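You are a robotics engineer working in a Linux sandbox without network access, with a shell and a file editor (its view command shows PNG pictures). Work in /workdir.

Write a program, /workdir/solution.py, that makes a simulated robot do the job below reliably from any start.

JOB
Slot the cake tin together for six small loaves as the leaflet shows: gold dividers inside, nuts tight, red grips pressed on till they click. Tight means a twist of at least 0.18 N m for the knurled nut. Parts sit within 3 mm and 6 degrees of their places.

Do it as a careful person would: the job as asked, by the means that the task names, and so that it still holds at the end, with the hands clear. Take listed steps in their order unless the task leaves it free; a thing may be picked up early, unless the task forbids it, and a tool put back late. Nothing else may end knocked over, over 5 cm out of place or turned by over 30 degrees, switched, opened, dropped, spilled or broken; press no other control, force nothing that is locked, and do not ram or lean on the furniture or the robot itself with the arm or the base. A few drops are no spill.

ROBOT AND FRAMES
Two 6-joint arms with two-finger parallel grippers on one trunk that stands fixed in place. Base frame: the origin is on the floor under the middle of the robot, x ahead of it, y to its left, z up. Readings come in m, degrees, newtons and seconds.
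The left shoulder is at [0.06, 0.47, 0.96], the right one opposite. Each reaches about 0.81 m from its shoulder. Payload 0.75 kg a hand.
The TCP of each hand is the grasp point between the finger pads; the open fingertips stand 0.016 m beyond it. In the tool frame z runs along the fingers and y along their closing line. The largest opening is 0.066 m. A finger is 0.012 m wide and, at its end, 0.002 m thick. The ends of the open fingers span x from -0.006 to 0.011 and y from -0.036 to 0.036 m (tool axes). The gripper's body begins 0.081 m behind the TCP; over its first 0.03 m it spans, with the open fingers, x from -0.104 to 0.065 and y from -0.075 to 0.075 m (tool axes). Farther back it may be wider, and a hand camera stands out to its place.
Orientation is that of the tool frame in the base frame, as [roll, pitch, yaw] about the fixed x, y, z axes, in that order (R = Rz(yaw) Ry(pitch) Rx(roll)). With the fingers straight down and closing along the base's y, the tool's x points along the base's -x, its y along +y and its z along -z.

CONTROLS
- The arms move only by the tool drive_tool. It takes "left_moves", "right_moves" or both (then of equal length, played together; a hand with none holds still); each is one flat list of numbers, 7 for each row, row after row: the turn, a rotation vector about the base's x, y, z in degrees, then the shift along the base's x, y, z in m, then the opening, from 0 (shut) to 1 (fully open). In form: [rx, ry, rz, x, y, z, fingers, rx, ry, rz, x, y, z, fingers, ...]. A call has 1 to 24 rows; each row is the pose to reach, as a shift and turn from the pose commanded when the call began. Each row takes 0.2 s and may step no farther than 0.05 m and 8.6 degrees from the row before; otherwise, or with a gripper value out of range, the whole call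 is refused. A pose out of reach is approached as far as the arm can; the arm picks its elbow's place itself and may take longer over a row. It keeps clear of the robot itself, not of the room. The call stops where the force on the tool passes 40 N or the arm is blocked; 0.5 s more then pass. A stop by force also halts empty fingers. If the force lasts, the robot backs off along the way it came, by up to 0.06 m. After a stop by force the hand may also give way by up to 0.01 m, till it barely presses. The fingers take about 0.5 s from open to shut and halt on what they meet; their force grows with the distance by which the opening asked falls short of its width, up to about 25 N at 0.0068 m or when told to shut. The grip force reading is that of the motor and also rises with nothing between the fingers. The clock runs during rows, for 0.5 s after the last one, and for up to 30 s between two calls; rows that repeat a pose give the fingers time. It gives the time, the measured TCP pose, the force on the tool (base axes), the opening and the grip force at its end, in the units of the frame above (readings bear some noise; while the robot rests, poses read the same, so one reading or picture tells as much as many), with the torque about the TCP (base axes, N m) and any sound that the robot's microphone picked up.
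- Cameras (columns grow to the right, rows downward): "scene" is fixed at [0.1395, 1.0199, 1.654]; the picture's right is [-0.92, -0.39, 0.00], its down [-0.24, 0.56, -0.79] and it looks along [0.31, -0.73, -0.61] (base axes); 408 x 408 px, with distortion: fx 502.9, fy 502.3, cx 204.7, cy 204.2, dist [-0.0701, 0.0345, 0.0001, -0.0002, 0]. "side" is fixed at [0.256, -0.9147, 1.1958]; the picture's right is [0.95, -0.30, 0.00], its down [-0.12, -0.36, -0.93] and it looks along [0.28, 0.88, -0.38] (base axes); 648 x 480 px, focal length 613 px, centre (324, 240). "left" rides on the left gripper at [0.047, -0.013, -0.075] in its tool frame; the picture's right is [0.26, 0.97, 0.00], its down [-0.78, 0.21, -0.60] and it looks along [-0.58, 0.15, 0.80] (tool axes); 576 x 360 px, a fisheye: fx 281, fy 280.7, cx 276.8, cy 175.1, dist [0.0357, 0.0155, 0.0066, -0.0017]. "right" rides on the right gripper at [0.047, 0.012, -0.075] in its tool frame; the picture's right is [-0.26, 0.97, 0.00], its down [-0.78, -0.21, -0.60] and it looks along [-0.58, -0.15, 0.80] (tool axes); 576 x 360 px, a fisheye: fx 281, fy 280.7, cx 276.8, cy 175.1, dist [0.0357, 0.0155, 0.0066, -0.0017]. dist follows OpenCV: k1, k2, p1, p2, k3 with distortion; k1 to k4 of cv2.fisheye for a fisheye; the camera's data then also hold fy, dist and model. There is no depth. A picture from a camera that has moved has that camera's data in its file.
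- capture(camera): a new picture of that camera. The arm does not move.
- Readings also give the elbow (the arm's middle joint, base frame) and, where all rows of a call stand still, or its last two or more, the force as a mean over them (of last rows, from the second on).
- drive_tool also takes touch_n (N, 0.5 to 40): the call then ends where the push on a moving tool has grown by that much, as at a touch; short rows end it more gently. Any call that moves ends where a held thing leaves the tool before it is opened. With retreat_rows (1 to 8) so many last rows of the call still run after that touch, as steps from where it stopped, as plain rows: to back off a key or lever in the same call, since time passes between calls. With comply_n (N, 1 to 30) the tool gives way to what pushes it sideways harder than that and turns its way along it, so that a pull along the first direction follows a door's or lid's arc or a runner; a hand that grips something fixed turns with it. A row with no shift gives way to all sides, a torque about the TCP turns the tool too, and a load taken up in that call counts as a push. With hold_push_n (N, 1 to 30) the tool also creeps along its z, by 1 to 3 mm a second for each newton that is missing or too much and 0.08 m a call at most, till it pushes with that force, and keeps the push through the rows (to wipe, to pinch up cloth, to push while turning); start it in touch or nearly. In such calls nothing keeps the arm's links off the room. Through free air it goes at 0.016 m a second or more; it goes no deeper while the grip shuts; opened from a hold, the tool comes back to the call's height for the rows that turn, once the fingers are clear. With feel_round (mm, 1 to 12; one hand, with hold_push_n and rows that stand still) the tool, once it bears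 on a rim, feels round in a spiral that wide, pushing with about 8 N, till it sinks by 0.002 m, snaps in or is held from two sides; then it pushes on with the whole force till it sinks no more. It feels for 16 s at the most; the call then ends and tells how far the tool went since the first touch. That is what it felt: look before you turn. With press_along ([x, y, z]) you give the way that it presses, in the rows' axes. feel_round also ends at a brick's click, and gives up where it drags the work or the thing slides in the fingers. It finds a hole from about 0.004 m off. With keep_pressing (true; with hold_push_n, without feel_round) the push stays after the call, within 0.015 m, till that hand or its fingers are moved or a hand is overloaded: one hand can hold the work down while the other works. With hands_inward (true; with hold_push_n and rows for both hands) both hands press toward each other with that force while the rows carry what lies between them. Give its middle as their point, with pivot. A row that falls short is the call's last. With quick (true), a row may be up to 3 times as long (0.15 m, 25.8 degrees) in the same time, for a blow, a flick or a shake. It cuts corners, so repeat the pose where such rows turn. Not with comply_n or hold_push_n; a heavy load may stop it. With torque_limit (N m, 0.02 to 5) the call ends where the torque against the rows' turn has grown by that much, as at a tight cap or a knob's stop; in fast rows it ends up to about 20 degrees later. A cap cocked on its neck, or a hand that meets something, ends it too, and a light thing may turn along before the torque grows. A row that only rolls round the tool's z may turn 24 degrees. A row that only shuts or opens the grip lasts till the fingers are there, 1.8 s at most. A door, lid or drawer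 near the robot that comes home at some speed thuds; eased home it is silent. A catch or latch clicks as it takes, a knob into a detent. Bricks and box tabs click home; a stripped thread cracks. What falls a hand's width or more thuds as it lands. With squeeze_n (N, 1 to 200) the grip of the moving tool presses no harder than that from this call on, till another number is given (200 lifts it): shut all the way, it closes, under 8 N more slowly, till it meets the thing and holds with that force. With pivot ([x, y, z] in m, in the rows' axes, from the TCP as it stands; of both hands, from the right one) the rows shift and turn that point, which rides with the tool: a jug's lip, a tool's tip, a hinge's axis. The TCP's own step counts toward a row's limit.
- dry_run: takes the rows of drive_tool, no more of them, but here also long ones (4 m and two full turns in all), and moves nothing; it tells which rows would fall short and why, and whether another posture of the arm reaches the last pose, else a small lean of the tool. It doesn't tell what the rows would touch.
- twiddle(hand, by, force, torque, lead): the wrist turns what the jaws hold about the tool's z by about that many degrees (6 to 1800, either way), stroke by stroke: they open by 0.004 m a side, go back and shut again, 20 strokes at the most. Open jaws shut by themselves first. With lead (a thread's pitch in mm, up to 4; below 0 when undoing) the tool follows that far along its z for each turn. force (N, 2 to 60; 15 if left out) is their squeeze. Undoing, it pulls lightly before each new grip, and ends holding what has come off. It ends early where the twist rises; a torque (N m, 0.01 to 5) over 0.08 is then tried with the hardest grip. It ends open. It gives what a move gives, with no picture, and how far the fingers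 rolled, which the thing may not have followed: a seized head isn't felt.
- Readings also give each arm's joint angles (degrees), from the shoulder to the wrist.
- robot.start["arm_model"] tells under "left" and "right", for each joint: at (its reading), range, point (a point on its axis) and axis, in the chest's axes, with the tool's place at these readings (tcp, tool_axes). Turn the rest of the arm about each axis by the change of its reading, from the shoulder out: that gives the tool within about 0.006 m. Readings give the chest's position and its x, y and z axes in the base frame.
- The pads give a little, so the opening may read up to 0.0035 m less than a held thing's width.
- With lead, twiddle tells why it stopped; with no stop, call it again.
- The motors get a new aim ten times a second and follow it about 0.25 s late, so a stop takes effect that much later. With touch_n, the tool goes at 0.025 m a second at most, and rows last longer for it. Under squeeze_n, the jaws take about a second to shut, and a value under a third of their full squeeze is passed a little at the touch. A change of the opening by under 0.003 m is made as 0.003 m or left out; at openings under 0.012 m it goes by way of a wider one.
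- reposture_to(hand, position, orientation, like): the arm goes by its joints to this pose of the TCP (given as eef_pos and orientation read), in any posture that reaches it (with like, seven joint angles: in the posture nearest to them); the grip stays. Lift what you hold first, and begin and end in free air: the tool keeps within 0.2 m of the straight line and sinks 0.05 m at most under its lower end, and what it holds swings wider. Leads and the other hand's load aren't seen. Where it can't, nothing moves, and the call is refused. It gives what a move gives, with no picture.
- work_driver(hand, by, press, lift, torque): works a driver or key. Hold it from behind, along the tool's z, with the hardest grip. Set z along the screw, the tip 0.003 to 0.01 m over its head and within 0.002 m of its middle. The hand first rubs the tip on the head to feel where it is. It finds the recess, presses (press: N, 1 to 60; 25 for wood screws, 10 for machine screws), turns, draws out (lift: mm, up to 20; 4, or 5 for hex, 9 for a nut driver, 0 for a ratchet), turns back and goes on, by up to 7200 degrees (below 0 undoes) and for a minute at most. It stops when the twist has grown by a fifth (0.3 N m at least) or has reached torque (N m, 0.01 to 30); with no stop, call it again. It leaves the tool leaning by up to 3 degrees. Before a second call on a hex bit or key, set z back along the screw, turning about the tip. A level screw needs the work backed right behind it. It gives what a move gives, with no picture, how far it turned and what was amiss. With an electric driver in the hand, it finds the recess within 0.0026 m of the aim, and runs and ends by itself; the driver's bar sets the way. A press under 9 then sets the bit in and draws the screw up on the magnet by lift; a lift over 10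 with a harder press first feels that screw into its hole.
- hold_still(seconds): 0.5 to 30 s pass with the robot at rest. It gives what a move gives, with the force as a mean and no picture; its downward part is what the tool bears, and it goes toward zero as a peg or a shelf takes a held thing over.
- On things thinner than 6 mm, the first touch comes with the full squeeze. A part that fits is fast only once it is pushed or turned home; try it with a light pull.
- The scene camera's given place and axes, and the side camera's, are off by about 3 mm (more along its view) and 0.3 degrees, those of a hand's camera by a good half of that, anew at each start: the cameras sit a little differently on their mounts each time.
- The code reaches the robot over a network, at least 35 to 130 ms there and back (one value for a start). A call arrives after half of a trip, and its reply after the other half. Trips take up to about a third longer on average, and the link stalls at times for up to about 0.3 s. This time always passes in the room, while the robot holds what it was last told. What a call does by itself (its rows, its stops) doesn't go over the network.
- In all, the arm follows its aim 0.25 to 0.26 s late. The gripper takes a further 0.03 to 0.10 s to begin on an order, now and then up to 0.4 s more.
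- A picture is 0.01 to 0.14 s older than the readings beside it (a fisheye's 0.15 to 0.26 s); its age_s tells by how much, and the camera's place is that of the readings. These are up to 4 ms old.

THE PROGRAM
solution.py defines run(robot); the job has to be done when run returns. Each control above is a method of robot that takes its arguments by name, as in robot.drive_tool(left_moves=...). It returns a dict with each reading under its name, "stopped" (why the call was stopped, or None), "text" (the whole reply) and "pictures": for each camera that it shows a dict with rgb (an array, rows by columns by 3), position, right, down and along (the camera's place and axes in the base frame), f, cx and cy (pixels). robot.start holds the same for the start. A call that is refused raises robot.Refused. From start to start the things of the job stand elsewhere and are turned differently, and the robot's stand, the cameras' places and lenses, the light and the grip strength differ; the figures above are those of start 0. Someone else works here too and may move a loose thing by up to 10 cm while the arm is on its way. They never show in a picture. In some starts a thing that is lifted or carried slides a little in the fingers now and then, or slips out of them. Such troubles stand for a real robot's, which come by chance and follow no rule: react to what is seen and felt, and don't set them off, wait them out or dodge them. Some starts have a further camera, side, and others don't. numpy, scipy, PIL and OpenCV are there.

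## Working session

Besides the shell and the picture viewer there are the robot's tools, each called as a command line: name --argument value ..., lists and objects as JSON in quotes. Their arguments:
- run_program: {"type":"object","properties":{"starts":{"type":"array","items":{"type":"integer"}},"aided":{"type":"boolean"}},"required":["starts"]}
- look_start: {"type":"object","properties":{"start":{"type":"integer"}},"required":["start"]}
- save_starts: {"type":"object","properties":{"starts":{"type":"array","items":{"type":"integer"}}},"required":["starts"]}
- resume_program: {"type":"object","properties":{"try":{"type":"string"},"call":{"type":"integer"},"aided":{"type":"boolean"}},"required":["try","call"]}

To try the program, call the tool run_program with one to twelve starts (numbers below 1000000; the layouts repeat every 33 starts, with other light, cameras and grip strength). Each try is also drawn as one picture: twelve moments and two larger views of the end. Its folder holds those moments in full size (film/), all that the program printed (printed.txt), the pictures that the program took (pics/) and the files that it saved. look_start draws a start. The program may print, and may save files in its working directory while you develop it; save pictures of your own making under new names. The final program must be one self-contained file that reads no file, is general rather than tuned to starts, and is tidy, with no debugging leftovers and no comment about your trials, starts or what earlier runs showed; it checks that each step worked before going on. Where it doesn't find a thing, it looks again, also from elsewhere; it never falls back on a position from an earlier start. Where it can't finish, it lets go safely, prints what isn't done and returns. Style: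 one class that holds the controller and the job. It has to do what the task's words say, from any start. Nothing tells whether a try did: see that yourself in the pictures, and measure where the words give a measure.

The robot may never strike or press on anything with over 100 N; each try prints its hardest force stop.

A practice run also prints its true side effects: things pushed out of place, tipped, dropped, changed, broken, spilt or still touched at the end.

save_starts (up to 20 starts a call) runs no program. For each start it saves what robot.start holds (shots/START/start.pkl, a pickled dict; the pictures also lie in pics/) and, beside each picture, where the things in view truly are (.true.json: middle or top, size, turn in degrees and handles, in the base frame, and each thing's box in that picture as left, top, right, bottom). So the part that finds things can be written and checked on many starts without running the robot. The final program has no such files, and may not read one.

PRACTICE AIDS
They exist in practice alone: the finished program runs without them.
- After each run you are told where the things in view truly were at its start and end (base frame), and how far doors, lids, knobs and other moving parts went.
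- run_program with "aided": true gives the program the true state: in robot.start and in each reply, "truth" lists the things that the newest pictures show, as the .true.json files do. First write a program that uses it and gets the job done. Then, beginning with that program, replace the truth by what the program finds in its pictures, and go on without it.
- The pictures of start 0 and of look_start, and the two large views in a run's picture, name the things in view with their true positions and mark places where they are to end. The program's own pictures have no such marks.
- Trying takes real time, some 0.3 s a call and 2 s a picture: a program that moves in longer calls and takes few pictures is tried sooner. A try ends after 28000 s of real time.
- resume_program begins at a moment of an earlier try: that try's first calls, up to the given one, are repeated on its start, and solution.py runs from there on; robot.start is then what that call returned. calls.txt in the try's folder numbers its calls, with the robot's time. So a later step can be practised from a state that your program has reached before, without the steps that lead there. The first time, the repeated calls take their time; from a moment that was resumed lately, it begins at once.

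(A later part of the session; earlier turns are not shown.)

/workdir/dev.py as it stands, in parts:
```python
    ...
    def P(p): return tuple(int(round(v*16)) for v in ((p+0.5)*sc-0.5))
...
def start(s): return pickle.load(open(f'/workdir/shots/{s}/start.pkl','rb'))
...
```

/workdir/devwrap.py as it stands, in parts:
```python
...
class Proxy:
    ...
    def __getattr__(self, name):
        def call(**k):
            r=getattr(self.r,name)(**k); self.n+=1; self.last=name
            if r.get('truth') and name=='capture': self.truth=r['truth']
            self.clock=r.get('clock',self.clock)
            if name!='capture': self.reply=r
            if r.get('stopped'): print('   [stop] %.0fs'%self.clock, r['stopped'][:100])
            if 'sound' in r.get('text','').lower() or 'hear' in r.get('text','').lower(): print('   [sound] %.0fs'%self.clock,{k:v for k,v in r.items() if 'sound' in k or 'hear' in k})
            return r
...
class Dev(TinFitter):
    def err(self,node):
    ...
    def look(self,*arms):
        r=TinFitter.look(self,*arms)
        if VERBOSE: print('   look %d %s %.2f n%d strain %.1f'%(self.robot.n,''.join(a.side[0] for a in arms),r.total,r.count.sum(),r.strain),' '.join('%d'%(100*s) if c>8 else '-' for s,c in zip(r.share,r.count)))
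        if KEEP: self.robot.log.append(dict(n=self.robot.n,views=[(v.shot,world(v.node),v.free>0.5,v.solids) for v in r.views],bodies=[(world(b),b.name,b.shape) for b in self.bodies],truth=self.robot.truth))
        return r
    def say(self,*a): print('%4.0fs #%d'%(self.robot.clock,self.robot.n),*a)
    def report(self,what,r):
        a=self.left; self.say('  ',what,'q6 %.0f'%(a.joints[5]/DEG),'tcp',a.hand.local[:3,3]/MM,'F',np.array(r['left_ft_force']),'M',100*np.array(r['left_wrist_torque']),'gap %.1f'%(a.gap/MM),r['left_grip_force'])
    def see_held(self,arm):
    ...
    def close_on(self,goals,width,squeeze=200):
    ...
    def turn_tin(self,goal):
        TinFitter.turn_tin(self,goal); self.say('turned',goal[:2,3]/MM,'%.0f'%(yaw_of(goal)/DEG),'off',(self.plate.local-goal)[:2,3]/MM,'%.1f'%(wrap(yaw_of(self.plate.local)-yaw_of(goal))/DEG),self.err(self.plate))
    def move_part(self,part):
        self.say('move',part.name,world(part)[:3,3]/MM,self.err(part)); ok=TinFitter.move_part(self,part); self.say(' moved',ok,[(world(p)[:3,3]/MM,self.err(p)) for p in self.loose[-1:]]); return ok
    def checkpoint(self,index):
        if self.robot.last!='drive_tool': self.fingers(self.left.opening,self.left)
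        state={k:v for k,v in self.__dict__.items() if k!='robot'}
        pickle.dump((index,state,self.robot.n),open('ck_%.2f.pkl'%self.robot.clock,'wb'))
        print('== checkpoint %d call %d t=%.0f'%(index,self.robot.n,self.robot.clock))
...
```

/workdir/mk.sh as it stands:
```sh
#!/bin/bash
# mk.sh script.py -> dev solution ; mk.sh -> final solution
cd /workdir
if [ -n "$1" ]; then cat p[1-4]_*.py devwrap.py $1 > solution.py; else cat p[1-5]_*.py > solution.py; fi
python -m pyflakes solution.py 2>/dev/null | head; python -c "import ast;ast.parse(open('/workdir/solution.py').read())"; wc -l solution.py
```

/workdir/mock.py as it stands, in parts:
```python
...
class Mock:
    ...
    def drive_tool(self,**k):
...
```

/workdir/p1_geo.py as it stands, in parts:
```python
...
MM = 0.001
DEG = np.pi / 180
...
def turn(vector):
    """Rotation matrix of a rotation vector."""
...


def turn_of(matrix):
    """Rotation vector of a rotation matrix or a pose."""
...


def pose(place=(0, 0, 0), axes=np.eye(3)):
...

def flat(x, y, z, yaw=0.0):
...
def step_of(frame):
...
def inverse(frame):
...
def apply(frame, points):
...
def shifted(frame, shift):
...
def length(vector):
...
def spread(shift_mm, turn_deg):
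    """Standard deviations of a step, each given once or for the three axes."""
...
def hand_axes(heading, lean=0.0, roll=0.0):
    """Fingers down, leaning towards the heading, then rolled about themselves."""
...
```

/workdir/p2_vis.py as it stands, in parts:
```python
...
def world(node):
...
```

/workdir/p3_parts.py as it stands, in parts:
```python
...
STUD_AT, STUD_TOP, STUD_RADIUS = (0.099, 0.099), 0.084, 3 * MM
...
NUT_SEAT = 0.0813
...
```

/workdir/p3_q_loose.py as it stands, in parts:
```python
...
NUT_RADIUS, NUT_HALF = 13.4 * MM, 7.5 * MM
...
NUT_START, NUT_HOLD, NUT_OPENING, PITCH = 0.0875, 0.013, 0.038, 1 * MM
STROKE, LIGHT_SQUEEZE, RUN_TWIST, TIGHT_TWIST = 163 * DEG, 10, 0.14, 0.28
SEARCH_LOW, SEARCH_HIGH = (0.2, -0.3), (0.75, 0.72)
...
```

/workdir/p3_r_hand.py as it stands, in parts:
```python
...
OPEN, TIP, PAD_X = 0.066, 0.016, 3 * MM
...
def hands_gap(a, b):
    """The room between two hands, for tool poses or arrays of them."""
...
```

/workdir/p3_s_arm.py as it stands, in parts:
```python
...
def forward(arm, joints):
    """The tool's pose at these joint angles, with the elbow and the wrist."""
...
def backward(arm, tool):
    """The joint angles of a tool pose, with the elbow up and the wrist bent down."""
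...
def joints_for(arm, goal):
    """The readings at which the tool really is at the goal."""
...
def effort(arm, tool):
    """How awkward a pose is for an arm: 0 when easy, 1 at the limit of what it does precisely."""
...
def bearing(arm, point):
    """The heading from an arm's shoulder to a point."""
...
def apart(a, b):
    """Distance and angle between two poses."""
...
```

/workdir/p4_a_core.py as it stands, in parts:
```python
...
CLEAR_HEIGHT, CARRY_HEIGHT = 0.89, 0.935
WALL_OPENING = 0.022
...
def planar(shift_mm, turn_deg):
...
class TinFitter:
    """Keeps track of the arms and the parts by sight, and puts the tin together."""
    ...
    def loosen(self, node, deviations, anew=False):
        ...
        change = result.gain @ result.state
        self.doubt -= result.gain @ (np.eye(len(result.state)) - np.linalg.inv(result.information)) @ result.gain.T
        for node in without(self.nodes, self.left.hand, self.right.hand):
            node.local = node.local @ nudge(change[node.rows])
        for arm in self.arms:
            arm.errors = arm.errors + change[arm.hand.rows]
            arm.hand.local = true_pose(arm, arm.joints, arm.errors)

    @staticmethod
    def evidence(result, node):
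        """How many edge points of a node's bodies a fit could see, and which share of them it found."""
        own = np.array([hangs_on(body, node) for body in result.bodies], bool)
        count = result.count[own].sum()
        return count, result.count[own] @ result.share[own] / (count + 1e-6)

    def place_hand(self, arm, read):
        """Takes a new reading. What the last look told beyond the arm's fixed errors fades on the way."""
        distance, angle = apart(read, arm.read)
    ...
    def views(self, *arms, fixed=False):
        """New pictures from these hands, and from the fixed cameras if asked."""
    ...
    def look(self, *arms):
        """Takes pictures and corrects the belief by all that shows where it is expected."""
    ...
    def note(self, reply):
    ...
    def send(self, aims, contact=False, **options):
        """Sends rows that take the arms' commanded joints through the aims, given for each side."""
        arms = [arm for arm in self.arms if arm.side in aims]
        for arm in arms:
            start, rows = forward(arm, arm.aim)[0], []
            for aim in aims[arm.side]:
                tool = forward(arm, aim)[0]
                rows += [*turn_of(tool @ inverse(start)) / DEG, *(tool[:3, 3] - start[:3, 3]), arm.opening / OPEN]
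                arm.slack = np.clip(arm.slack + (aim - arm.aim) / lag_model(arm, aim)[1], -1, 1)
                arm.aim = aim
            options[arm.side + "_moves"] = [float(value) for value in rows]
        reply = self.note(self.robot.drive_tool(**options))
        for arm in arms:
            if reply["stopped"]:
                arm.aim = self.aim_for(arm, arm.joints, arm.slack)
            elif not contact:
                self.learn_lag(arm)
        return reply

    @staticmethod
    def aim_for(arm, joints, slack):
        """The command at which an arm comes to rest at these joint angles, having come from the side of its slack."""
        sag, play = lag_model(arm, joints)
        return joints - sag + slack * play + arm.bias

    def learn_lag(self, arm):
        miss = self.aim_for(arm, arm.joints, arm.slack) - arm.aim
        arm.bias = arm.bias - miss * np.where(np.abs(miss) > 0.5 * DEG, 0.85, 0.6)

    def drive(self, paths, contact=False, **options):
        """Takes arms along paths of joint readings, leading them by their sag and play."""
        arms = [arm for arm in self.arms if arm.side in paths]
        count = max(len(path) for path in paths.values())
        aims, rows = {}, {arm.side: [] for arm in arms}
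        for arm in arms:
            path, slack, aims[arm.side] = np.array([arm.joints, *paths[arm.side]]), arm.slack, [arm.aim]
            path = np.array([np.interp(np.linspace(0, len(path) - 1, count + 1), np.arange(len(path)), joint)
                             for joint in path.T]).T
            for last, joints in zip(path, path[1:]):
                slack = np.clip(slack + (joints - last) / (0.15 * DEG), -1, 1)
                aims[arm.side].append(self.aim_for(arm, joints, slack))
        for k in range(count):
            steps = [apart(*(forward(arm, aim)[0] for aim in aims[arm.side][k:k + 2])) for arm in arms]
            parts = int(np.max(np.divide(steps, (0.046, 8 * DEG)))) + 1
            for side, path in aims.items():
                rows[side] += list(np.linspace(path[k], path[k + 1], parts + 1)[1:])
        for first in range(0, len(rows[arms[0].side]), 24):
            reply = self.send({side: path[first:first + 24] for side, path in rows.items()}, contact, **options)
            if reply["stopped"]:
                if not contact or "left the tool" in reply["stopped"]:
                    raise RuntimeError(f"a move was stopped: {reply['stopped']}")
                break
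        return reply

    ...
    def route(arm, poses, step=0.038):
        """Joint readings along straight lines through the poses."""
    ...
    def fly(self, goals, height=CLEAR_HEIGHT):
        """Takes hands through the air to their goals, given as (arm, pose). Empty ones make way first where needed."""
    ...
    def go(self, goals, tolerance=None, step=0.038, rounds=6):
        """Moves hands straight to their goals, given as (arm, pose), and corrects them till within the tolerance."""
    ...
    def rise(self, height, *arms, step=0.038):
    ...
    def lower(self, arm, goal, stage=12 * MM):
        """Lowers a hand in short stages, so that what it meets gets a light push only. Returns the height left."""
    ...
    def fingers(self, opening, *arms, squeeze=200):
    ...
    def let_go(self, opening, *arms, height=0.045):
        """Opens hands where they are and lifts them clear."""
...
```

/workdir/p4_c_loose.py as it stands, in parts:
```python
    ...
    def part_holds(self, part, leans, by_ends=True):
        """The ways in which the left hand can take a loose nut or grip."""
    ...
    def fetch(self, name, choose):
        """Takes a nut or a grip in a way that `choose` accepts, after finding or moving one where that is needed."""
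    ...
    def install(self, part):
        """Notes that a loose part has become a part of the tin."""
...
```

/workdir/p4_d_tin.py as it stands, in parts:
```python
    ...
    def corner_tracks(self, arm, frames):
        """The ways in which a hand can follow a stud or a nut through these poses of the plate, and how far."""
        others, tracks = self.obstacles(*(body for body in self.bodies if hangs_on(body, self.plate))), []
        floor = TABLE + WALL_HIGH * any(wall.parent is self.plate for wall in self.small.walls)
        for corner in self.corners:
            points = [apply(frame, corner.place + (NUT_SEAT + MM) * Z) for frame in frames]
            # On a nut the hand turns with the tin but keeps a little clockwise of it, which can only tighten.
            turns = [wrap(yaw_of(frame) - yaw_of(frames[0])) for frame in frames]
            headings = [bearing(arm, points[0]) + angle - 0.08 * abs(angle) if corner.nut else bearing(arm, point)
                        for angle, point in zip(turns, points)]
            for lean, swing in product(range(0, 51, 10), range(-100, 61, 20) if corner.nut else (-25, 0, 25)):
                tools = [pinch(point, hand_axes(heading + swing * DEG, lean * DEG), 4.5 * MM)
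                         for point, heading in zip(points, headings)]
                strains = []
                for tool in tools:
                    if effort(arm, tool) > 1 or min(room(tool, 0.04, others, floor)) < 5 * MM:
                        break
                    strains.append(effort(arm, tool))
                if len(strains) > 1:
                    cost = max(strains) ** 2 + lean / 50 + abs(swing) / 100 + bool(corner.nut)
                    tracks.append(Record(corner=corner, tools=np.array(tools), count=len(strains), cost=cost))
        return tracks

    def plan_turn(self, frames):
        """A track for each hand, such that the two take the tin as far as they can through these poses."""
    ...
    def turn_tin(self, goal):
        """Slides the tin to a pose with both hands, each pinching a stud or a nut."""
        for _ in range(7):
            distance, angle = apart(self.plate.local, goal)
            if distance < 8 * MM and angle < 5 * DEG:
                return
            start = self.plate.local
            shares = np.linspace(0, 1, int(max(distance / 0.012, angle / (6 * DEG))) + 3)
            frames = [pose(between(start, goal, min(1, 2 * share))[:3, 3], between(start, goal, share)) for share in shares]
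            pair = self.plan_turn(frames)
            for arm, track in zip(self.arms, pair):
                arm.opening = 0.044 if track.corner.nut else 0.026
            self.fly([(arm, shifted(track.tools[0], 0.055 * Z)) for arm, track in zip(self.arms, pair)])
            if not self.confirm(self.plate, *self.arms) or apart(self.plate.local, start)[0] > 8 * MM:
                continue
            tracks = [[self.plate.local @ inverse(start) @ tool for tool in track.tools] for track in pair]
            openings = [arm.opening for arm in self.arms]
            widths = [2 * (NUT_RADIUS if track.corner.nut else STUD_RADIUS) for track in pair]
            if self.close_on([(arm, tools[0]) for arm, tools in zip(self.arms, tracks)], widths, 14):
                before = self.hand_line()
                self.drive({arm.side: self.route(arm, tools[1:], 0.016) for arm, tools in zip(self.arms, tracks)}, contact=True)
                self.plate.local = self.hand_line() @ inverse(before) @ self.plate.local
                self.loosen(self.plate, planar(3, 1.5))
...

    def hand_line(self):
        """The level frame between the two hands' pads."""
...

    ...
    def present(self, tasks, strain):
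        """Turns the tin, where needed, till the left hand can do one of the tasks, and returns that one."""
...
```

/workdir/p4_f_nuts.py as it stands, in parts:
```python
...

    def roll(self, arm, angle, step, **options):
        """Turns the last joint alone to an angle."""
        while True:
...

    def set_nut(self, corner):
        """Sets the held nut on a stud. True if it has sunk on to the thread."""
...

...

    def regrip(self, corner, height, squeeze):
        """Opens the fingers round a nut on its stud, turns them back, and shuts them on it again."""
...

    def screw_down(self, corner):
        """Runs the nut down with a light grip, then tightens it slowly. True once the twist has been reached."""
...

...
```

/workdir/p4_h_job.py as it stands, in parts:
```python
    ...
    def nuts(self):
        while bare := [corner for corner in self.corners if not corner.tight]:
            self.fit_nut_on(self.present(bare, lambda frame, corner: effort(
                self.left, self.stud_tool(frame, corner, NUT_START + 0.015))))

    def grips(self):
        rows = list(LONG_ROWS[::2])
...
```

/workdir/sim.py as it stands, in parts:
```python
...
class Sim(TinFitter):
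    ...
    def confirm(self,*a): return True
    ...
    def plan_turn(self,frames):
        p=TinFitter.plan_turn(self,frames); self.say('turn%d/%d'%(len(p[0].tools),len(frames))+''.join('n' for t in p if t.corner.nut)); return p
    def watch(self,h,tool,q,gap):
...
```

```bash
cd /workdir && cat > s5.py <<'EOF'
VERBOSE=True; KEEP=False
def script(j,index):
    def show(t):
        d=step_of(pose(arm.read[:3,3]-forward(arm,arm.aim)[0][:3,3],arm.read@inverse(forward(arm,arm.aim)[0])))/spread(1,1)
        m=j.aim_for(arm,arm.joints,arm.slack)-arm.aim
        print(t,'read-aim',d,'dq',(arm.joints-arm.aim)/DEG,'miss',m/DEG)
    def mv(t,shift,rot=0):
        q=arm.aim; T=forward(arm,q)[0]; n=int(max(length(shift)/0.02,abs(rot)/8))+1
        j.send({arm.side:[backward(arm,shifted(T,np.array(shift)*k/n)@flat(0,0,0,rot*DEG*k/n)) for k in range(1,n+1)]},True); 
        if t: show(t)
    def rep(T):
        r=j.note(j.robot.reposture_to(hand=arm.side,position=[float(v) for v in T[:3,3]],orientation=[float(v) for v in Rotation.from_matrix(T[:3,:3]).as_euler('xyz',degrees=True)],like=[float(v) for v in j.robot.reply[arm.side+'_joint angles']]))
        arm.aim=backward(arm,T); show('repost'); print(r['text'][-200:].replace('\n',' | '))
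    def test():
        mv('',(0,0,.02)); mv('down',(0,0,-.04)); mv('up',(0,0,.04)); mv('',(0,0,-.02))
    if index:
        arm=j.left; arm.bias*=0
        r = j.roll(arm, STROKE, 23 * DEG, torque_limit=RUN_TWIST)
        arm.aim=arm.joints.copy(); j.fingers(0.04,arm); mv('',(0,0,.1)); test()
        T=forward(arm,arm.aim)[0]; mv('',(-.05,.05,.05)); rep(T); test()
        mv('roll',(0,0,0),-90); mv('roll',(0,0,0),-90); mv('roll',(0,0,0),-90)
    else:
        for arm in j.arms:
            show('start'); test(); mv('roll',(0,0,0),90);mv('roll',(0,0,0),-180); mv('roll',(0,0,0),90)
            T=forward(arm,arm.aim)[0]; mv('',(-.03,0,.05)); rep(T); test(); mv('roll',(0,0,0),90);mv('roll',(0,0,0),-180); mv('roll',(0,0,0),90)
EOF
./mk.sh s5.py
```

```text
2235 solution.py
```

resume_program --try "019_start0" --call 444

```text
start 0: the program ran to its end; ended at 622 s after 16 calls; force stops 0; side effects: tin side0 is still touched; picture: runs/022_start0/film.png
truly, at the start (base frame, m): tin floor plate middle [0.54, -0.076, 0.782], turned -91.0 degrees; side wall middle [0.565, 0.23, 0.783], turned -90.0 degrees; side wall middle [0.675, 0.23, 0.783], turned -90.0 degrees; middle divider middle [0.62, 0.23, 0.783], turned -90.0 degrees; end wall middle [0.532, -0.271, 0.783], turned -1.0 degrees; end wall middle [0.529, -0.391, 0.783], turned -1.0 degrees; cross divider middle [0.531, -0.331, 0.783], turned -1.0 degrees; cross divider middle [0.528, -0.451, 0.783], turned -1.0 degrees; knurled nut middle [0.488, 0.23, 0.755], turned 71.0 degrees; knurled nut middle [0.477, 0.395, 0.747], turned 113.0 degrees; knurled nut middle [0.425, 0.197, 0.755], turned -90.0 degrees; knurled nut middle [0.438, 0.09, 0.754], turned -119.0 degrees; tin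 grip middle [0.372, 0.348, 0.752], turned -99.0 degrees; tin grip middle [0.493, 0.175, 0.759], turned -90.0 degrees; small wall stand middle [0.545, 0.23, 0.754], turned -90.0 degrees
truly, at the end (base frame, m): tin floor plate middle [0.4, -0.083, 0.782], turned -53.0 degrees; side wall middle [0.329, -0.137, 0.779], turned -53.0 degrees; side wall middle [0.473, -0.029, 0.779], turned -53.0 degrees; middle divider middle [0.401, -0.084, 0.779], turned -53.0 degrees; end wall middle [0.455, -0.155, 0.779], turned 37.0 degrees; end wall middle [0.347, -0.012, 0.779], turned 37.0 degrees; cross divider middle [0.419, -0.107, 0.779], turned 37.0 degrees; cross divider middle [0.383, -0.059, 0.779], turned 37.0 degrees; knurled nut middle [0.457, 0.231, 0.755], turned 72.0 degrees; knurled nut middle [0.477, 0.395, 0.747], turned 113.0 degrees; knurled nut middle [0.419, 0.055, 0.821], turned -7.0 degrees; knurled nut middle [0.382, 0.275, 0.755], turned -6.0 degrees; tin grip middle [0.371, 0.428, 0.748], turned -99.0 degrees; tin grip middle [0.463, 0.176, 0.759], turned -89.0 degrees; small wall stand middle [0.514, 0.232, 0.754], turned -89.0 degrees; large wall stand middle [0.53, -0.389, 0.754], turned -91.0 degrees
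resumed /workdir/runs/019_start0/ck_593.70.pkl 4
   [stop] 598s stopped in row 15 (left hand): the torque grew by the amount asked; the commanded pose is now the me
down read-aim [ 1.9 -1.5 -5.8  0.4  0.3  1. ] dq [ 0.   1.4 -1.4  0.   0.6 -1. ] miss [-0.1 -0.4 -1.7 -0.1  0.4 -1. ]
up read-aim [ 1.8 -1.3 -7.5  0.5  0.4  0.9] dq [ 0.1  1.4 -1.1 -0.   0.4 -0.8] miss [-0.1 -0.4 -2.1 -0.1  0.6 -0.9]
repost read-aim [-2.9  1.8 -8.7  0.8  0.6 -0.1] dq [-0.1  0.1  1.5  0.1 -0.6 -0. ] miss [-0.3 -1.8  1.2 -0.  -0.8 -0.1]
ht_joint angles: [44.0, 26.6, 0.0, 102.3, -2.5, 51.5, -82.4] | right_elbow: [0.195, -0.34, 1.201] | chest position: [0.0001, 0.0001, 0.9598] | chest axes: [[1.0, 0.0, 0.0], [0.0, 1.0, 0.0], [0.0, 0.0, 1.0]]
down read-aim [-1.4  0.2 -3.7  0.4  0.3 -0.1] dq [-0.1  0.3  0.1  0.   0.1 -0. ] miss [-0.2 -1.4 -0.2 -0.1 -0.1  0. ]
up read-aim [ -2.2   1.5 -10.7   0.9   0.8  -0.2] dq [-0.1  0.3  1.4  0.  -0.6  0.1] miss [-0.2 -1.4  0.4 -0.1 -0.3  0. ]
roll read-aim [ -2.    1.3 -10.5   1.    0.8  -0.5] dq [-0.1  0.8  0.6  0.1 -0.1  0.4] miss [-0.2 -1.2  0.2 -0.1 -0.3  0.3]
roll read-aim [-2.2  1.6 -9.7  1.1  0.7 -0.4] dq [-0.1  0.7  0.6  0.2  0.   0.3] miss [-0.3 -1.3  0.2  0.1 -0.2  0.2]
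roll read-aim [ -2.3   1.2 -10.1   1.    0.8  -0.3] dq [-0.1  0.7  0.6  0.1 -0.   0.2] miss [-0.3 -1.2  0.3  0.  -0.2  0.1]
end calls 460 t 621.6
```

run_program --starts '[0]'

```text
start 0: the program ran to its end; ended at 67 s after 32 calls; force stops 0; side effects: none; picture: runs/023_start0/film.png
truly, at the start (base frame, m): tin floor plate middle [0.54, -0.076, 0.782], turned -91.0 degrees; side wall middle [0.565, 0.23, 0.783], turned -90.0 degrees; side wall middle [0.675, 0.23, 0.783], turned -90.0 degrees; middle divider middle [0.62, 0.23, 0.783], turned -90.0 degrees; end wall middle [0.532, -0.271, 0.783], turned -1.0 degrees; end wall middle [0.529, -0.391, 0.783], turned -1.0 degrees; cross divider middle [0.531, -0.331, 0.783], turned -1.0 degrees; cross divider middle [0.528, -0.451, 0.783], turned -1.0 degrees; knurled nut middle [0.488, 0.23, 0.755], turned 71.0 degrees; knurled nut middle [0.477, 0.395, 0.747], turned 113.0 degrees; knurled nut middle [0.425, 0.197, 0.755], turned -90.0 degrees; knurled nut middle [0.438, 0.09, 0.754], turned -119.0 degrees; tin grip middle [0.372, 0.348, 0.752], turned -99.0 degrees; tin grip middle [0.493, 0.175, 0.759], turned -90.0 degrees; small wall stand middle [0.545, 0.23, 0.754], turned -90.0 degrees
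truly, at the end (base frame, m): tin floor plate middle [0.54, -0.076, 0.782], turned -91.0 degrees; side wall middle [0.565, 0.23, 0.783], turned -90.0 degrees; side wall middle [0.675, 0.23, 0.783], turned -90.0 degrees; middle divider middle [0.62, 0.23, 0.783], turned -90.0 degrees; end wall middle [0.532, -0.271, 0.783], turned -1.0 degrees; end wall middle [0.529, -0.391, 0.783], turned -1.0 degrees; cross divider middle [0.531, -0.331, 0.783], turned -1.0 degrees; cross divider middle [0.528, -0.451, 0.783], turned -1.0 degrees; knurled nut middle [0.488, 0.23, 0.755], turned 71.0 degrees; knurled nut middle [0.477, 0.395, 0.747], turned 113.0 degrees; knurled nut middle [0.425, 0.197, 0.755], turned -90.0 degrees; knurled nut middle [0.438, 0.09, 0.754], turned -119.0 degrees; tin grip middle [0.372, 0.348, 0.752], turned -99.0 degrees; tin grip middle [0.493, 0.175, 0.759], turned -90.0 degrees; small wall stand middle [0.545, 0.23, 0.754], turned -90.0 degrees
6 -0.1] miss [-0.2 -0.8 -1.3 -0.1  0.8 -0.2]
ht_joint angles: [61.2, 20.7, 0.0, 65.0, 0.1, 95.3, 60.9] | right_elbow: [0.1378, -0.328, 1.2199] | chest position: [0.0001, 0.0001, 0.9598] | chest axes: [[1.0, 0.0, 0.0], [0.0, 1.0, 0.0], [0.0, 0.0, 1.0]]
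down read-aim [ 0.3 -0.8 -5.1  0.8  1.1  0.1] dq [-0.   1.  -0.2 -0.1  0.6 -0.1] miss [-0.2 -0.1 -0.6 -0.   0.3 -0.2]
up read-aim [-1.5  0.7 -6.1  0.6  0.8  0.1] dq [-0.   0.2  1.  -0.1 -0.1 -0.1] miss [-0.2 -0.1 -0.1 -0.   0.1 -0.2]
roll read-aim [ 0.5 -0.2 -5.4  0.5  0.9  0.3] dq [ 0.1  0.7  0.2 -0.2  0.1 -0.2] miss [ 0.  -0.1 -0.1 -0.2 -0.1 -0.1]
roll read-aim [ 0.6 -0.3 -6.4  0.6  0.9 -0.3] dq [ 0.1  0.7  0.4 -0.1 -0.   0.4] miss [-0.  -0.   0.  -0.1 -0.2  0.3]
roll read-aim [ 0.6 -0.4 -6.4  0.5  0.8  0.2] dq [ 0.1  0.7  0.5 -0.1 -0.2 -0.1] miss [-0.  -0.1  0.1 -0.1 -0.4 -0. ]
start read-aim [ -0.4  -1.1 -10.5  -1.2   0.8   0. ] dq [-0.1  0.7  1.   0.1 -0.2 -0.1] miss [-0.1 -0.1  0.3  0.  -0.2 -0.1]
down read-aim [ 0.6 -0.3 -8.9 -1.3  0.8  0. ] dq [-0.1  1.1 -0.1  0.   0.4 -0.1] miss [-0.1  0.  -0.4 -0.   0.2 -0.1]
up read-aim [-0.8 -2.2 -9.8 -1.2  0.7  0. ] dq [-0.1  0.2  1.5  0.  -0.4 -0.1] miss [-0.1  0.1  0.5 -0.  -0.2 -0.1]
roll read-aim [ -0.7   0.6 -14.6  -0.9   1.1   0.5] dq [-0.1  0.8  1.5  0.5 -1.  -0.6] miss [-0.1  0.   1.2  0.5 -1.2 -0.5]
roll read-aim [  0.6  -1.2 -11.4  -1.5   0.4  -0.6] dq [ 0.   0.8  0.9 -0.4 -0.2  0.6] miss [ 0.  -0.   0.6 -0.4 -0.5  0.5]
roll read-aim [ -1.2  -1.2 -11.3  -1.5   1.    0.4] dq [ 0.   0.8  0.9  0.1  0.1 -0.4] miss [ 0.   0.   0.5  0.1 -0.2 -0.3]
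repost read-aim [-0.3  0.4 -2.2 -0.7  0.4 -0.2] dq [ 0.1  0.7 -0.6 -0.   0.8  0.3] miss [ 0.2 -0.9 -1.7 -0.1  1.   0.4]
t_joint angles: [61.4, 20.7, 0.0, 63.4, 0.0, 96.3, 61.2] | right_elbow: [0.1369, -0.3279, 1.2199] | chest position: [0.0001, 0.0001, 0.9598] | chest axes: [[1.0, 0.0, 0.0], [0.0, 1.0, 0.0], [0.0, 0.0, 1.0]]
down read-aim [-0.2  0.6 -9.8 -1.5  0.8 -0.1] dq [ 0.1  1.4 -0.2 -0.   0.6  0.2] miss [ 0.2 -0.2 -0.6 -0.1  0.3  0.3]
up read-aim [-0.9 -1.  -7.7 -1.1  0.6 -0.1] dq [ 0.   0.4  0.8 -0.   0.   0.1] miss [ 0.2 -0.1 -0.2 -0.1  0.2  0.2]
roll read-aim [-0.7  0.7 -9.5 -1.2  0.9  0.6] dq [ 0.   1.1  0.2  0.2  0.3 -0.5] miss [ 0.2 -0.2 -0.2  0.1  0.1 -0.4]
roll read-aim [-0.2  0.5 -9.7 -1.2  0.7 -0.2] dq [0.  1.  0.3 0.  0.1 0.2] miss [ 0.2 -0.3 -0.   0.  -0.2  0.1]
roll read-aim [-0.6  0.4 -9.6 -1.2  0.8  0.3] dq [ 0.   1.   0.3  0.1  0.1 -0.2] miss [ 0.2 -0.3 -0.   0.  -0.1 -0.1]
end calls 32 t 66.6
```

```bash
cd /workdir
python - <<'EOF'
s=open('p4_a_core.py').read()
old=s[s.index('        reply = self.note(self.robot.drive_tool(**options))'):s.index('    @staticmethod\n    def aim_for')]
new='''        reply = self.note(self.robot.drive_tool(**options))
        if reply["stopped"]:
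            self.take_weight(arms)
        elif not contact:
            for arm in arms:
                self.learn_lag(arm)
        return reply

    def take_weight(self, arms):
        """A stop sets the command to the measured pose, under which an arm would sag. This gives it its lead again."""
        for _ in range(3):
            moves = {}
            for arm in arms:
                arm.slack = np.zeros(6)
                arm.aim = self.aim_for(arm, arm.joints, arm.slack)
                moves[arm.side + "_moves"] = self.row(arm, arm.read, arm.aim)
            if not self.note(self.robot.drive_tool(**moves))["stopped"]:
                return
        raise RuntimeError("a hand is stuck")

    @staticmethod
    def row(arm, start, aim):
        tool = forward(arm, aim)[0]
        return [float(value) for value in
                (*turn_of(tool @ inverse(start)) / DEG, *(tool[:3, 3] - start[:3, 3]), arm.opening / OPEN)]

'''
s=s.replace(old,new)
s=s.replace('''                tool = forward(arm, aim)[0]
                rows += [*turn_of(tool @ inverse(start)) / DEG, *(tool[:3, 3] - start[:3, 3]), arm.opening / OPEN]
''','''                rows += self.row(arm, start, aim)
''').replace('''options[arm.side + "_moves"] = [float(value) for value in rows]''','''options[arm.side + "_moves"] = rows''')
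open('p4_a_core.py','w').write(s)

s=open('p4_f_nuts.py').read()
old=s[s.index('    def roll('):s.index('    def set_nut')]
new='''    def roll(self, place, angle, step, **options):
        """Turns the left hand's last joint to an angle, upright over a place. That shakes the other joints' play out."""
        arm = self.left
        joints = joints_for(arm, pose(place, hand_axes(bearing(arm, place))))
        arm.slack[:5] = 0
        first = np.r_[self.aim_for(arm, joints, arm.slack)[:5], arm.aim[5]]
        aims = np.linspace(first, np.r_[first[:5], angle], int(abs(angle - first[5]) / step) + 2)
        for row in range(0, len(aims), 24):
            reply = self.send({arm.side: aims[row:row + 24]}, True, **options)
            arm.slack[:5] = 0
            if reply["stopped"]:
                break
        return reply

'''
s=s.replace(old,new)
old=s[s.index('    def regrip('):s.index('    def screw_down')]
new='''    def regrip(self, corner, squeeze):
        """Opens the fingers round a nut on its stud, turns them back, and shuts them on it again."""
        arm = self.left
        self.fingers(NUT_OPENING, arm)
        self.roll(self.nut_place(corner), -STROKE, 23 * DEG)
        self.learn_lag(arm)
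        self.loosen(self.plate, planar(1, 0.4))
        self.look(arm)
        goal = pose(self.nut_place(corner), arm.hand.local)
        if np.any(np.abs(goal - arm.hand.local)[:3, 3] > MM * np.array([2, 2, 3])):
            self.go([(arm, goal)], 1.5 * MM, rounds=3)
        self.fingers(0, arm, squeeze=squeeze)
        if abs(arm.gap - 0.025) > 4 * MM:
            raise RuntimeError("the nut isn't between the fingers")

    @staticmethod
    def nut_place(corner):
        """Where the tool is while it turns the nut at a corner."""
        return world(corner.nut)[:3, 3] + (NUT_HOLD + 1.5 * MM) * Z

'''
s=s.replace(old,new)
open('p4_f_nuts.py','w').write(s)
EOF
cat > s5.py <<'EOF'
VERBOSE=True; KEEP=False
def script(j,index):
    arm=j.left; c=j.c; c.nut.local=pose(c.place+NUT_SEAT*Z)
    def yaw(): 
        j.views(arm); T=j.robot.truth
        t=min([t for t in T if 'nut' in t['name']],key=lambda t:length(t['centre']-world(c.nut)[:3,3])); p=[t for t in T if 'plate' in t['name']][0]
        return t['yaw'],p['yaw']
    def steps(n,d):
        out=[]
        for k in range(n):
            r=j.send({'left':[arm.aim+np.r_[0,0,0,0,0,d*DEG]]},True); y=yaw()
            out.append('%.0f/%.1f/%d/%d,%d%s'%(arm.aim[5]/DEG,(arm.aim-arm.joints)[5]/DEG,100*r['left_wrist_torque'][2],y[0],y[1],'S' if r['stopped'] else ''))
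            if r['stopped']: break
        print('  aim/lag/Mz/nut,plate',' '.join(out),'gap %.1f grip %.0f'%(arm.gap/MM,r['left_grip_force']))
    if index==4:
        r = j.roll(j.nut_place(c), STROKE, 23 * DEG, torque_limit=RUN_TWIST); j.report('run',r); print(yaw())
        j.regrip(c,6); j.report('regrip',j.robot.reply); j.checkpoint(5)
    steps(6,6)
    j.regrip(c,10); steps(6,6)
    j.regrip(c,14); steps(6,6)
    j.regrip(c,200); steps(16,6); print('back'); steps(10,-4)
    j.let_go([NUT_OPENING,WALL_OPENING],*j.arms,height=0.06); print('right bias',j.right.bias/DEG,(j.aim_for(j.right,j.right.joints,j.right.slack)-j.right.aim)/DEG)
EOF
./mk.sh s5.py
```

```text
2262 solution.py
```

resume_program --try "019_start0" --call 444 --aided true

```text
start 0: the program ran to its end; ended at 670 s after 97 calls; force stops 0; side effects: none; picture: runs/024_start0/film.png
truly, at the start (base frame, m): tin floor plate middle [0.54, -0.076, 0.782], turned -91.0 degrees; side wall middle [0.565, 0.23, 0.783], turned -90.0 degrees; side wall middle [0.675, 0.23, 0.783], turned -90.0 degrees; middle divider middle [0.62, 0.23, 0.783], turned -90.0 degrees; end wall middle [0.532, -0.271, 0.783], turned -1.0 degrees; end wall middle [0.529, -0.391, 0.783], turned -1.0 degrees; cross divider middle [0.531, -0.331, 0.783], turned -1.0 degrees; cross divider middle [0.528, -0.451, 0.783], turned -1.0 degrees; knurled nut middle [0.488, 0.23, 0.755], turned 71.0 degrees; knurled nut middle [0.477, 0.395, 0.747], turned 113.0 degrees; knurled nut middle [0.425, 0.197, 0.755], turned -90.0 degrees; knurled nut middle [0.438, 0.09, 0.754], turned -119.0 degrees; tin grip middle [0.372, 0.348, 0.752], turned -99.0 degrees; tin grip middle [0.493, 0.175, 0.759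], turned -90.0 degrees; small wall stand middle [0.545, 0.23, 0.754], turned -90.0 degrees
truly, at the end (base frame, m): tin floor plate middle [0.4, -0.079, 0.782], turned -53.0 degrees; side wall middle [0.329, -0.135, 0.779], turned -53.0 degrees; side wall middle [0.472, -0.025, 0.779], turned -53.0 degrees; middle divider middle [0.401, -0.08, 0.779], turned -53.0 degrees; end wall middle [0.455, -0.151, 0.779], turned 38.0 degrees; end wall middle [0.346, -0.008, 0.779], turned 37.0 degrees; cross divider middle [0.419, -0.104, 0.779], turned 38.0 degrees; cross divider middle [0.382, -0.056, 0.779], turned 38.0 degrees; knurled nut middle [0.457, 0.231, 0.755], turned 72.0 degrees; knurled nut middle [0.477, 0.395, 0.747], turned 113.0 degrees; knurled nut middle [0.419, 0.059, 0.821], turned -24.0 degrees; knurled nut middle [0.382, 0.275, 0.755], turned -6.0 degrees; tin grip middle [0.371, 0.428, 0.748], turned -99.0 degrees; tin grip middle [0.463, 0.176, 0.759], turned -89.0 degrees; small wall stand middle [0.514, 0.232, 0.754], turned -89.0 degrees; large wall stand middle [0.53, -0.389, 0.754], turned -91.0 degrees
resumed /workdir/runs/019_start0/ck_593.70.pkl 4
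 599s #445    run q6 161 tcp [421.1  56.2 834.3] F [-3.2  2.7 -0.4] M [-4. -1. 24.] gap 24.3 21.2
(-8.0, -53.0)
   look 449 l 0.72 n294 strain 2.2 78 41 86 31 - - 79 - - 87 57
 607s #450    regrip q6 -163 tcp [421.5  55.1 834.6] F [-1.7  0.9  0.4] M [ -7. -14.   2.] gap 25.5 5.7
== checkpoint 5 call 450 t=607
  aim/lag/Mz/nut,plate -157/0.3/-4/-8,-53 -151/0.6/5/-8,-53 -145/0.9/14/-8,-53 -139/0.5/13/-9,-53 -133/0.7/14/-9,-53 -127/0.0/2/-9,-53 gap 25.8 grip 5
   look 465 l 0.73 n289 strain 1.9 80 41 86 32 - - 80 - - 88 59
  aim/lag/Mz/nut,plate -157/0.0/3/-9,-53 -151/0.6/15/-9,-53 -145/1.1/17/-9,-53 -139/1.4/22/-10,-53 -133/0.8/12/-10,-53 -127/0.2/5/-10,-53 gap 26.0 grip 10
   look 481 l 0.73 n298 strain 1.3 80 41 85 38 - - 80 - - 86 58
  aim/lag/Mz/nut,plate -157/0.2/0/-10,-53 -151/0.6/13/-11,-53 -145/1.0/14/-16,-53 -139/1.4/18/-19,-53 -133/1.3/23/-23,-53 -127/1.2/20/-23,-53 gap 25.1 grip 14
   look 497 l 0.73 n303 strain 1.3 79 42 86 36 - - 80 - - 83 59
   [stop] 655s stopped in row 1 (left hand): the held thing left the tool; the commanded pose is now the measured o
  aim/lag/Mz/nut,plate -157/-0.1/17/-23,-53 -151/0.2/8/-23,-53 -145/0.6/16/-23,-53 -139/1.1/19/-23,-53 -133/1.5/28/-24,-53 -127/2.0/33/-27,-53 -121/1.6/32/-28,-53 -115/-0.3/3/-28,-53 -109/0.0/6/-28,-53 -103/-0.0/-1/-24,-53S gap 0.0 grip 19
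back
  aim/lag/Mz/nut,plate -107/-0.2/0/-24,-53 -111/-0.1/-2/-24,-53 -115/-0.0/-2/-24,-53 -119/-0.1/3/-24,-53 -123/-0.0/0/-24,-53 -127/0.0/-3/-24,-53 -131/-0.1/1/-24,-53 -135/0.4/0/-24,-53 -139/0.1/0/-24,-53 -143/0.2/0/-24,-53 gap 0.0 grip 19
right bias [-0.1  0.1 -0.1 -0.1 -0.1  0.5] [ 0.1 -0.1  0.1  0.1 -0.2 -0.1]
end calls 541 t 670.4
```

```bash
cd /workdir
cat > p4_f_nuts.py <<'EOF'

    # ---- nuts

    def stud_tool(self, frame, corner, height=NUT_SEAT):
        """The upright tool pose that holds a nut at a height on a stud."""
        place = apply(frame, corner.place + (height + NUT_HOLD) * Z)
        return pose(place, hand_axes(bearing(self.left, place)))

    def stud_strain(self, frame, corner):
        """How awkward it is to work at a stud; beyond the table's edge, a push on it would tip the tin."""
        tool = self.stud_tool(frame, corner, NUT_START + 0.015)
        return max(effort(self.left, tool), 1 + (self.front - 0.06 - tool[0, 3]) / 0.04)

    def choose_nut_hold(self, nut):
        holds = self.part_holds(nut, (0,)) if nut.flat else []
        for hold in holds:
            hold.tool = pose(world(nut)[:3, 3] + NUT_HOLD * Z - MM * hold.tool[:3, 0], hold.tool)
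        return min(holds, key=lambda hold: hold.cost, default=None)

    def steady(self, tools):
        """Has the right hand hold the tin by a corner, well clear of these poses of the left hand."""
        arm = self.right
        for _ in range(3):
            start, choices = self.plate.local, []
            for track in self.corner_tracks(arm, [start, start]):
                gap = min(hands_gap(shifted(track.tools[0], rise * Z), tools).min() for rise in (0, 0.06))
                if gap > 0.012:
                    choices.append((track.cost - 4 * apart(track.tools[0], tools[0])[0] + 0.01 / gap, track))
            if not choices:
                break
            if self.pinch_corners([(arm, min(choices, key=lambda choice: choice[0])[1])]):
                return
        raise RuntimeError("can't hold the tin still")

    def roll(self, place, angle, step, **options):
        """Turns the left hand's last joint to an angle, upright over a place. That shakes the other joints' play out."""
        arm = self.left
        joints = joints_for(arm, pose(place, hand_axes(bearing(arm, place))))
        first = np.r_[self.aim_for(arm, joints, 0)[:5], arm.aim[5]]
        aims = np.linspace(first, np.r_[first[:5], angle], int(abs(angle - first[5]) / step) + 2)
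        reply = self.send({arm.side: aims}, True, **options)
        arm.slack[:5] = 0
        return reply["stopped"] or ""

    def set_nut(self, corner):
        """Sets the held nut on a stud. True if it has sunk on to the thread."""
        arm, nut = self.left, self.left.held
        for height in (0.014, 0.007, 0.008, 0.008, 0.008):
            self.see_held(arm)
            miss = apply(self.plate.local, corner.place + NUT_START * Z) - world(nut)[:3, 3]
            tool = shifted(arm.hand.local, miss)
            tool = pose(tool[:3, 3], turn(np.cross(tool[:3, 2], -Z)) @ tool[:3, :3])
            self.go([(arm, shifted(tool, height * Z))], 0.7 * MM, 0.012)
            if height < 0.01:
                left = self.lower(arm, shifted(tool, -3 * MM * Z), 6 * MM) - 3 * MM
                if abs(left) < 2.2 * MM:
                    return True
        return False

    def regrip(self, nut, squeeze, offset):
        """Opens the fingers round a nut on its stud, turns them back, and shuts them with the tool at this offset."""
        arm = self.left
        if abs(arm.gap - 0.025) > 4 * MM:
            self.rise(0.03, arm)
        self.fingers(NUT_OPENING, arm)
        self.roll(np.r_[world(nut)[:2, 3], max(world(nut)[2, 3] + offset[2], arm.hand.local[2, 3] - 4 * MM)],
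                  -STROKE, 23 * DEG)
        self.learn_lag(arm)
        self.loosen(self.plate, planar(1, 0.4))
        self.confirm(self.plate, arm)
        goal = shifted(pose(world(nut)[:3, 3], arm.hand.local), offset[2] * Z - offset[0] * arm.hand.local[:3, 0])
        if arm.hand.local[2, 3] > goal[2, 3] + 0.012:
            self.go([(arm, pose((*goal[:2, 3], arm.hand.local[2, 3]), goal))], 1.5 * MM)
            self.lower(arm, goal)
        if np.any(np.abs(goal - arm.hand.local)[:3, 3] > MM * np.array([1.8, 1.8, 2.5])):
            self.go([(arm, goal)], 1.3 * MM, rounds=3)
        self.fingers(0, arm, squeeze=squeeze)
        if abs(arm.gap - 0.025) > 4 * MM:
            raise RuntimeError("the nut isn't between the fingers")
        return goal[:3, 3]

    def screw_down(self, nut):
        """Runs the nut down with a light grip, then tightens it slowly. True once the twist has been reached."""
        arm, place = self.left, self.left.hand.local[:3, 3]
        self.fingers(0, arm, squeeze=LIGHT_SQUEEZE)
        for _ in range(12):
            before = arm.joints[5]
            stop = self.roll(place, STROKE, 23 * DEG, torque_limit=RUN_TWIST)
            nut.local[2, 3] = max(NUT_SEAT, nut.local[2, 3] - (arm.joints[5] - before) / (2 * np.pi) * PITCH)
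            self.report("run", stop)
            if (stop or STROKE - arm.joints[5] > 0.8 * DEG) and nut.local[2, 3] < NUT_SEAT + 2 * MM:
                break
            place = self.regrip(nut, LIGHT_SQUEEZE, (0.7 * MM, 0, NUT_HOLD + 1.5 * MM))
        nut.local[2, 3] = NUT_SEAT
        for twist in np.linspace(TIGHT_TWIST, 0.88 * TIGHT_TWIST, 5):
            place = self.regrip(nut, 200, (2.5 * MM, 0, NUT_HOLD))
            stop = self.roll(place, arm.aim[5] + 55 * DEG, 2.5 * DEG, torque_limit=float(twist))
            self.report("tight", stop)
            if "torque" in stop:
                return True
        return False

    def fit_nut_on(self, corner):
        arm = self.left
        self.fetch("nut", self.choose_nut_hold)
        tool = self.stud_tool(self.plate.local, corner, NUT_START)
        self.fly([(arm, shifted(tool @ flat(0, 0, 0, -100 * DEG), 0.03 * Z))], CARRY_HEIGHT)
        self.steady(np.array([tool @ flat(0, 0, 0, angle * DEG) for angle in range(0, 360, 30)]))
        if not self.set_nut(corner):
            raise RuntimeError("a nut doesn't go on to its stud")
        corner.nut, arm.held = arm.held, None
        self.install(corner.nut)
        corner.nut.local = pose(corner.place + NUT_START * Z)
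        corner.tight = self.screw_down(corner.nut)
        self.let_go(NUT_OPENING, *self.arms, height=0.06)
        self.loosen(self.plate, planar(2, 1))
        self.confirm(self.plate, *self.arms)
EOF
python - <<'EOF'
s=open('p3_q_loose.py').read()
s=s.replace("STROKE, LIGHT_SQUEEZE, RUN_TWIST, TIGHT_TWIST = 163 * DEG, 10, 0.14, 0.28","STROKE, LIGHT_SQUEEZE, RUN_TWIST, TIGHT_TWIST = 163 * DEG, 10, 0.11, 0.25")
open('p3_q_loose.py','w').write(s)
s=open('p4_a_core.py').read()
s=s.replace('''if not contact or "left the tool" in reply["stopped"]:''','''if not contact or "left the tool" in reply["stopped"] and any(arm.held for arm in arms):''')
open('p4_a_core.py','w').write(s)
s=open('p4_d_tin.py').read()
old=s[s.index("            pair = self.plan_turn(frames)\n"):s.index("    def hand_line")]
new='''            holds = list(zip(self.arms, self.plan_turn(frames)))
            if not self.pinch_corners(holds):
                continue
            before = self.hand_line()
            self.drive({arm.side: self.route(arm, [self.plate.local @ inverse(start) @ tool for tool in track.tools[1:]], 0.016)
                        for arm, track in holds}, contact=True)
            self.plate.local = self.hand_line() @ inverse(before) @ self.plate.local
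            self.let_go([track.opening for _, track in holds], *self.arms, height=0.06)
            self.loosen(self.plate, planar(3, 1.5))
            for stand in (self.small, self.large):
                self.loosen(stand, planar(1.5, 0.5))
            self.confirm(self.plate, *self.arms)
        raise RuntimeError("the tin doesn't follow the hands")

    def pinch_corners(self, holds):
        """Shuts hands on studs or nuts, given as (arm, track). False if the tin has moved or they miss."""
        start, arms = self.plate.local, [arm for arm, _ in holds]
        for arm, track in holds:
            arm.opening = track.opening
        self.fly([(arm, shifted(track.tools[0], 0.055 * Z)) for arm, track in holds])
        if not self.confirm(self.plate, *arms) or apart(self.plate.local, start)[0] > 8 * MM:
            return False
        goals = [(arm, self.plate.local @ inverse(start) @ track.tools[0]) for arm, track in holds]
        if self.close_on(goals, [track.width for _, track in holds], 12):
            return True
        self.let_go([track.opening for _, track in holds], *arms, height=0.06)
        self.loosen(self.plate, planar(3, 1.5))
        self.confirm(self.plate, *arms)
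        return False

'''
s=s.replace(old,new)
s=s.replace('''                    tracks.append(Record(corner=corner, tools=np.array(tools), count=len(strains), cost=cost))''','''                    width = 2 * (NUT_RADIUS if corner.nut else STUD_RADIUS)
                    tracks.append(Record(tools=np.array(tools), count=len(strains), cost=cost, width=width,
                                         opening=width + 0.018))''')
s=s.replace("angle - 0.08 * abs(angle) if corner.nut","angle - min(0.5 * abs(angle), 4 * DEG) if corner.nut")
open('p4_d_tin.py','w').write(s)
s=open('p4_h_job.py').read()
old=s[s.index("            self.fit_nut_on(self.present(bare"):s.index("    def grips")]
s=s.replace(old,"            self.fit_nut_on(self.present(bare, self.stud_strain))\n\n")
open('p4_h_job.py','w').write(s)
s=open('devwrap.py').read()
s=s.replace('''        a=self.left; self.say('  ',what,''','''        stop=r if isinstance(r,str) else r['stopped']; r=self.robot.reply
        if what=='run' and not stop: return
        a=self.left; self.say('  ',what,'lag %.1f'%((a.aim-a.joints)[5]/DEG),''')
s=s.replace('''    def checkpoint(''','''    def nut_angles(self):
        T=self.robot.truth; P=[t for t in T if 'plate' in t['name']]; out=[]
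        for c in self.corners:
            N=[t for t in T if 'nut' in t['name'] and c.nut and length(t['centre']-world(c.nut)[:3,3])<0.015]
            out.append('%d@%d'%((N[0]['yaw']-P[0]['yaw'])%360,1000*N[0]['centre'][2]) if N and P else '-')
        return out
    def fit_nut_on(self,c):
        TinFitter.fit_nut_on(self,c); self.say('nut',c.tight,self.nut_angles(),self.err(self.plate))
    def checkpoint(''')
s=s.replace("/DEG),self.err(self.plate))\n    def move_part","/DEG),self.err(self.plate),self.nut_angles())\n    def move_part")
s=s.replace("if VERBOSE: print('   look","if VERBOSE>1 or r.total<0.5: print('   look")
s=s.replace("r['stopped'][:100])","r['stopped'][11:75])")
open('devwrap.py','w').write(s)
s=open('sim.py').read()
s=s.replace("''.join('n' for t in p if t.corner.nut)","''.join('n' for t in p if t.width>0.02)")
open('sim.py','w').write(s)
EOF
python sim.py prepare,long_walls,cross_walls,nuts,grips 0 13
```

```text
0 cpu18 t713 n480 move_nut move_grip roll91 slide_l38 turn15/15 slide_s50 l(-14,24,0.9) l(-14,32,0.5) slide_s16 l(1,32,0.4) r(-18,0,0.0) r(-18,0,0.1) r(-18,0,0.0) r(-18,0,0.0) nut0.2 turn9/9 nut0.1 turn17/17 nut0.1 turn18/18n nut0.1 press(32,0.2) turn6/6nn move_grip roll6 press(40,0.4) {'body': '-2@grips/fit_grip_on/go l[ 0.48 -0.04  0.82]'}
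13 cpu25 t794 n517 move_grip roll90 slide_l40 turn14/14 slide_s100 l(-14,40,1.0) l(-14,40,1.0) slide_s66 l(-44,40,1.1) r(-18,0,0.1) r(-18,0,0.0) r(-18,0,0.0) r(-18,0,0.0) turn7/7 nut0.8 turn17/17 nut0.7 turn17/17 nut0.6 turn18/18n move_nut nut0.6 turn16/16nn press(40,0.6) turn16/29nn turn15/15nn move_grip roll18 press(40,0.6) {'body': '-2@grips/fit_grip_on/go l[ 0.49 -0.05  0.82]'}
```

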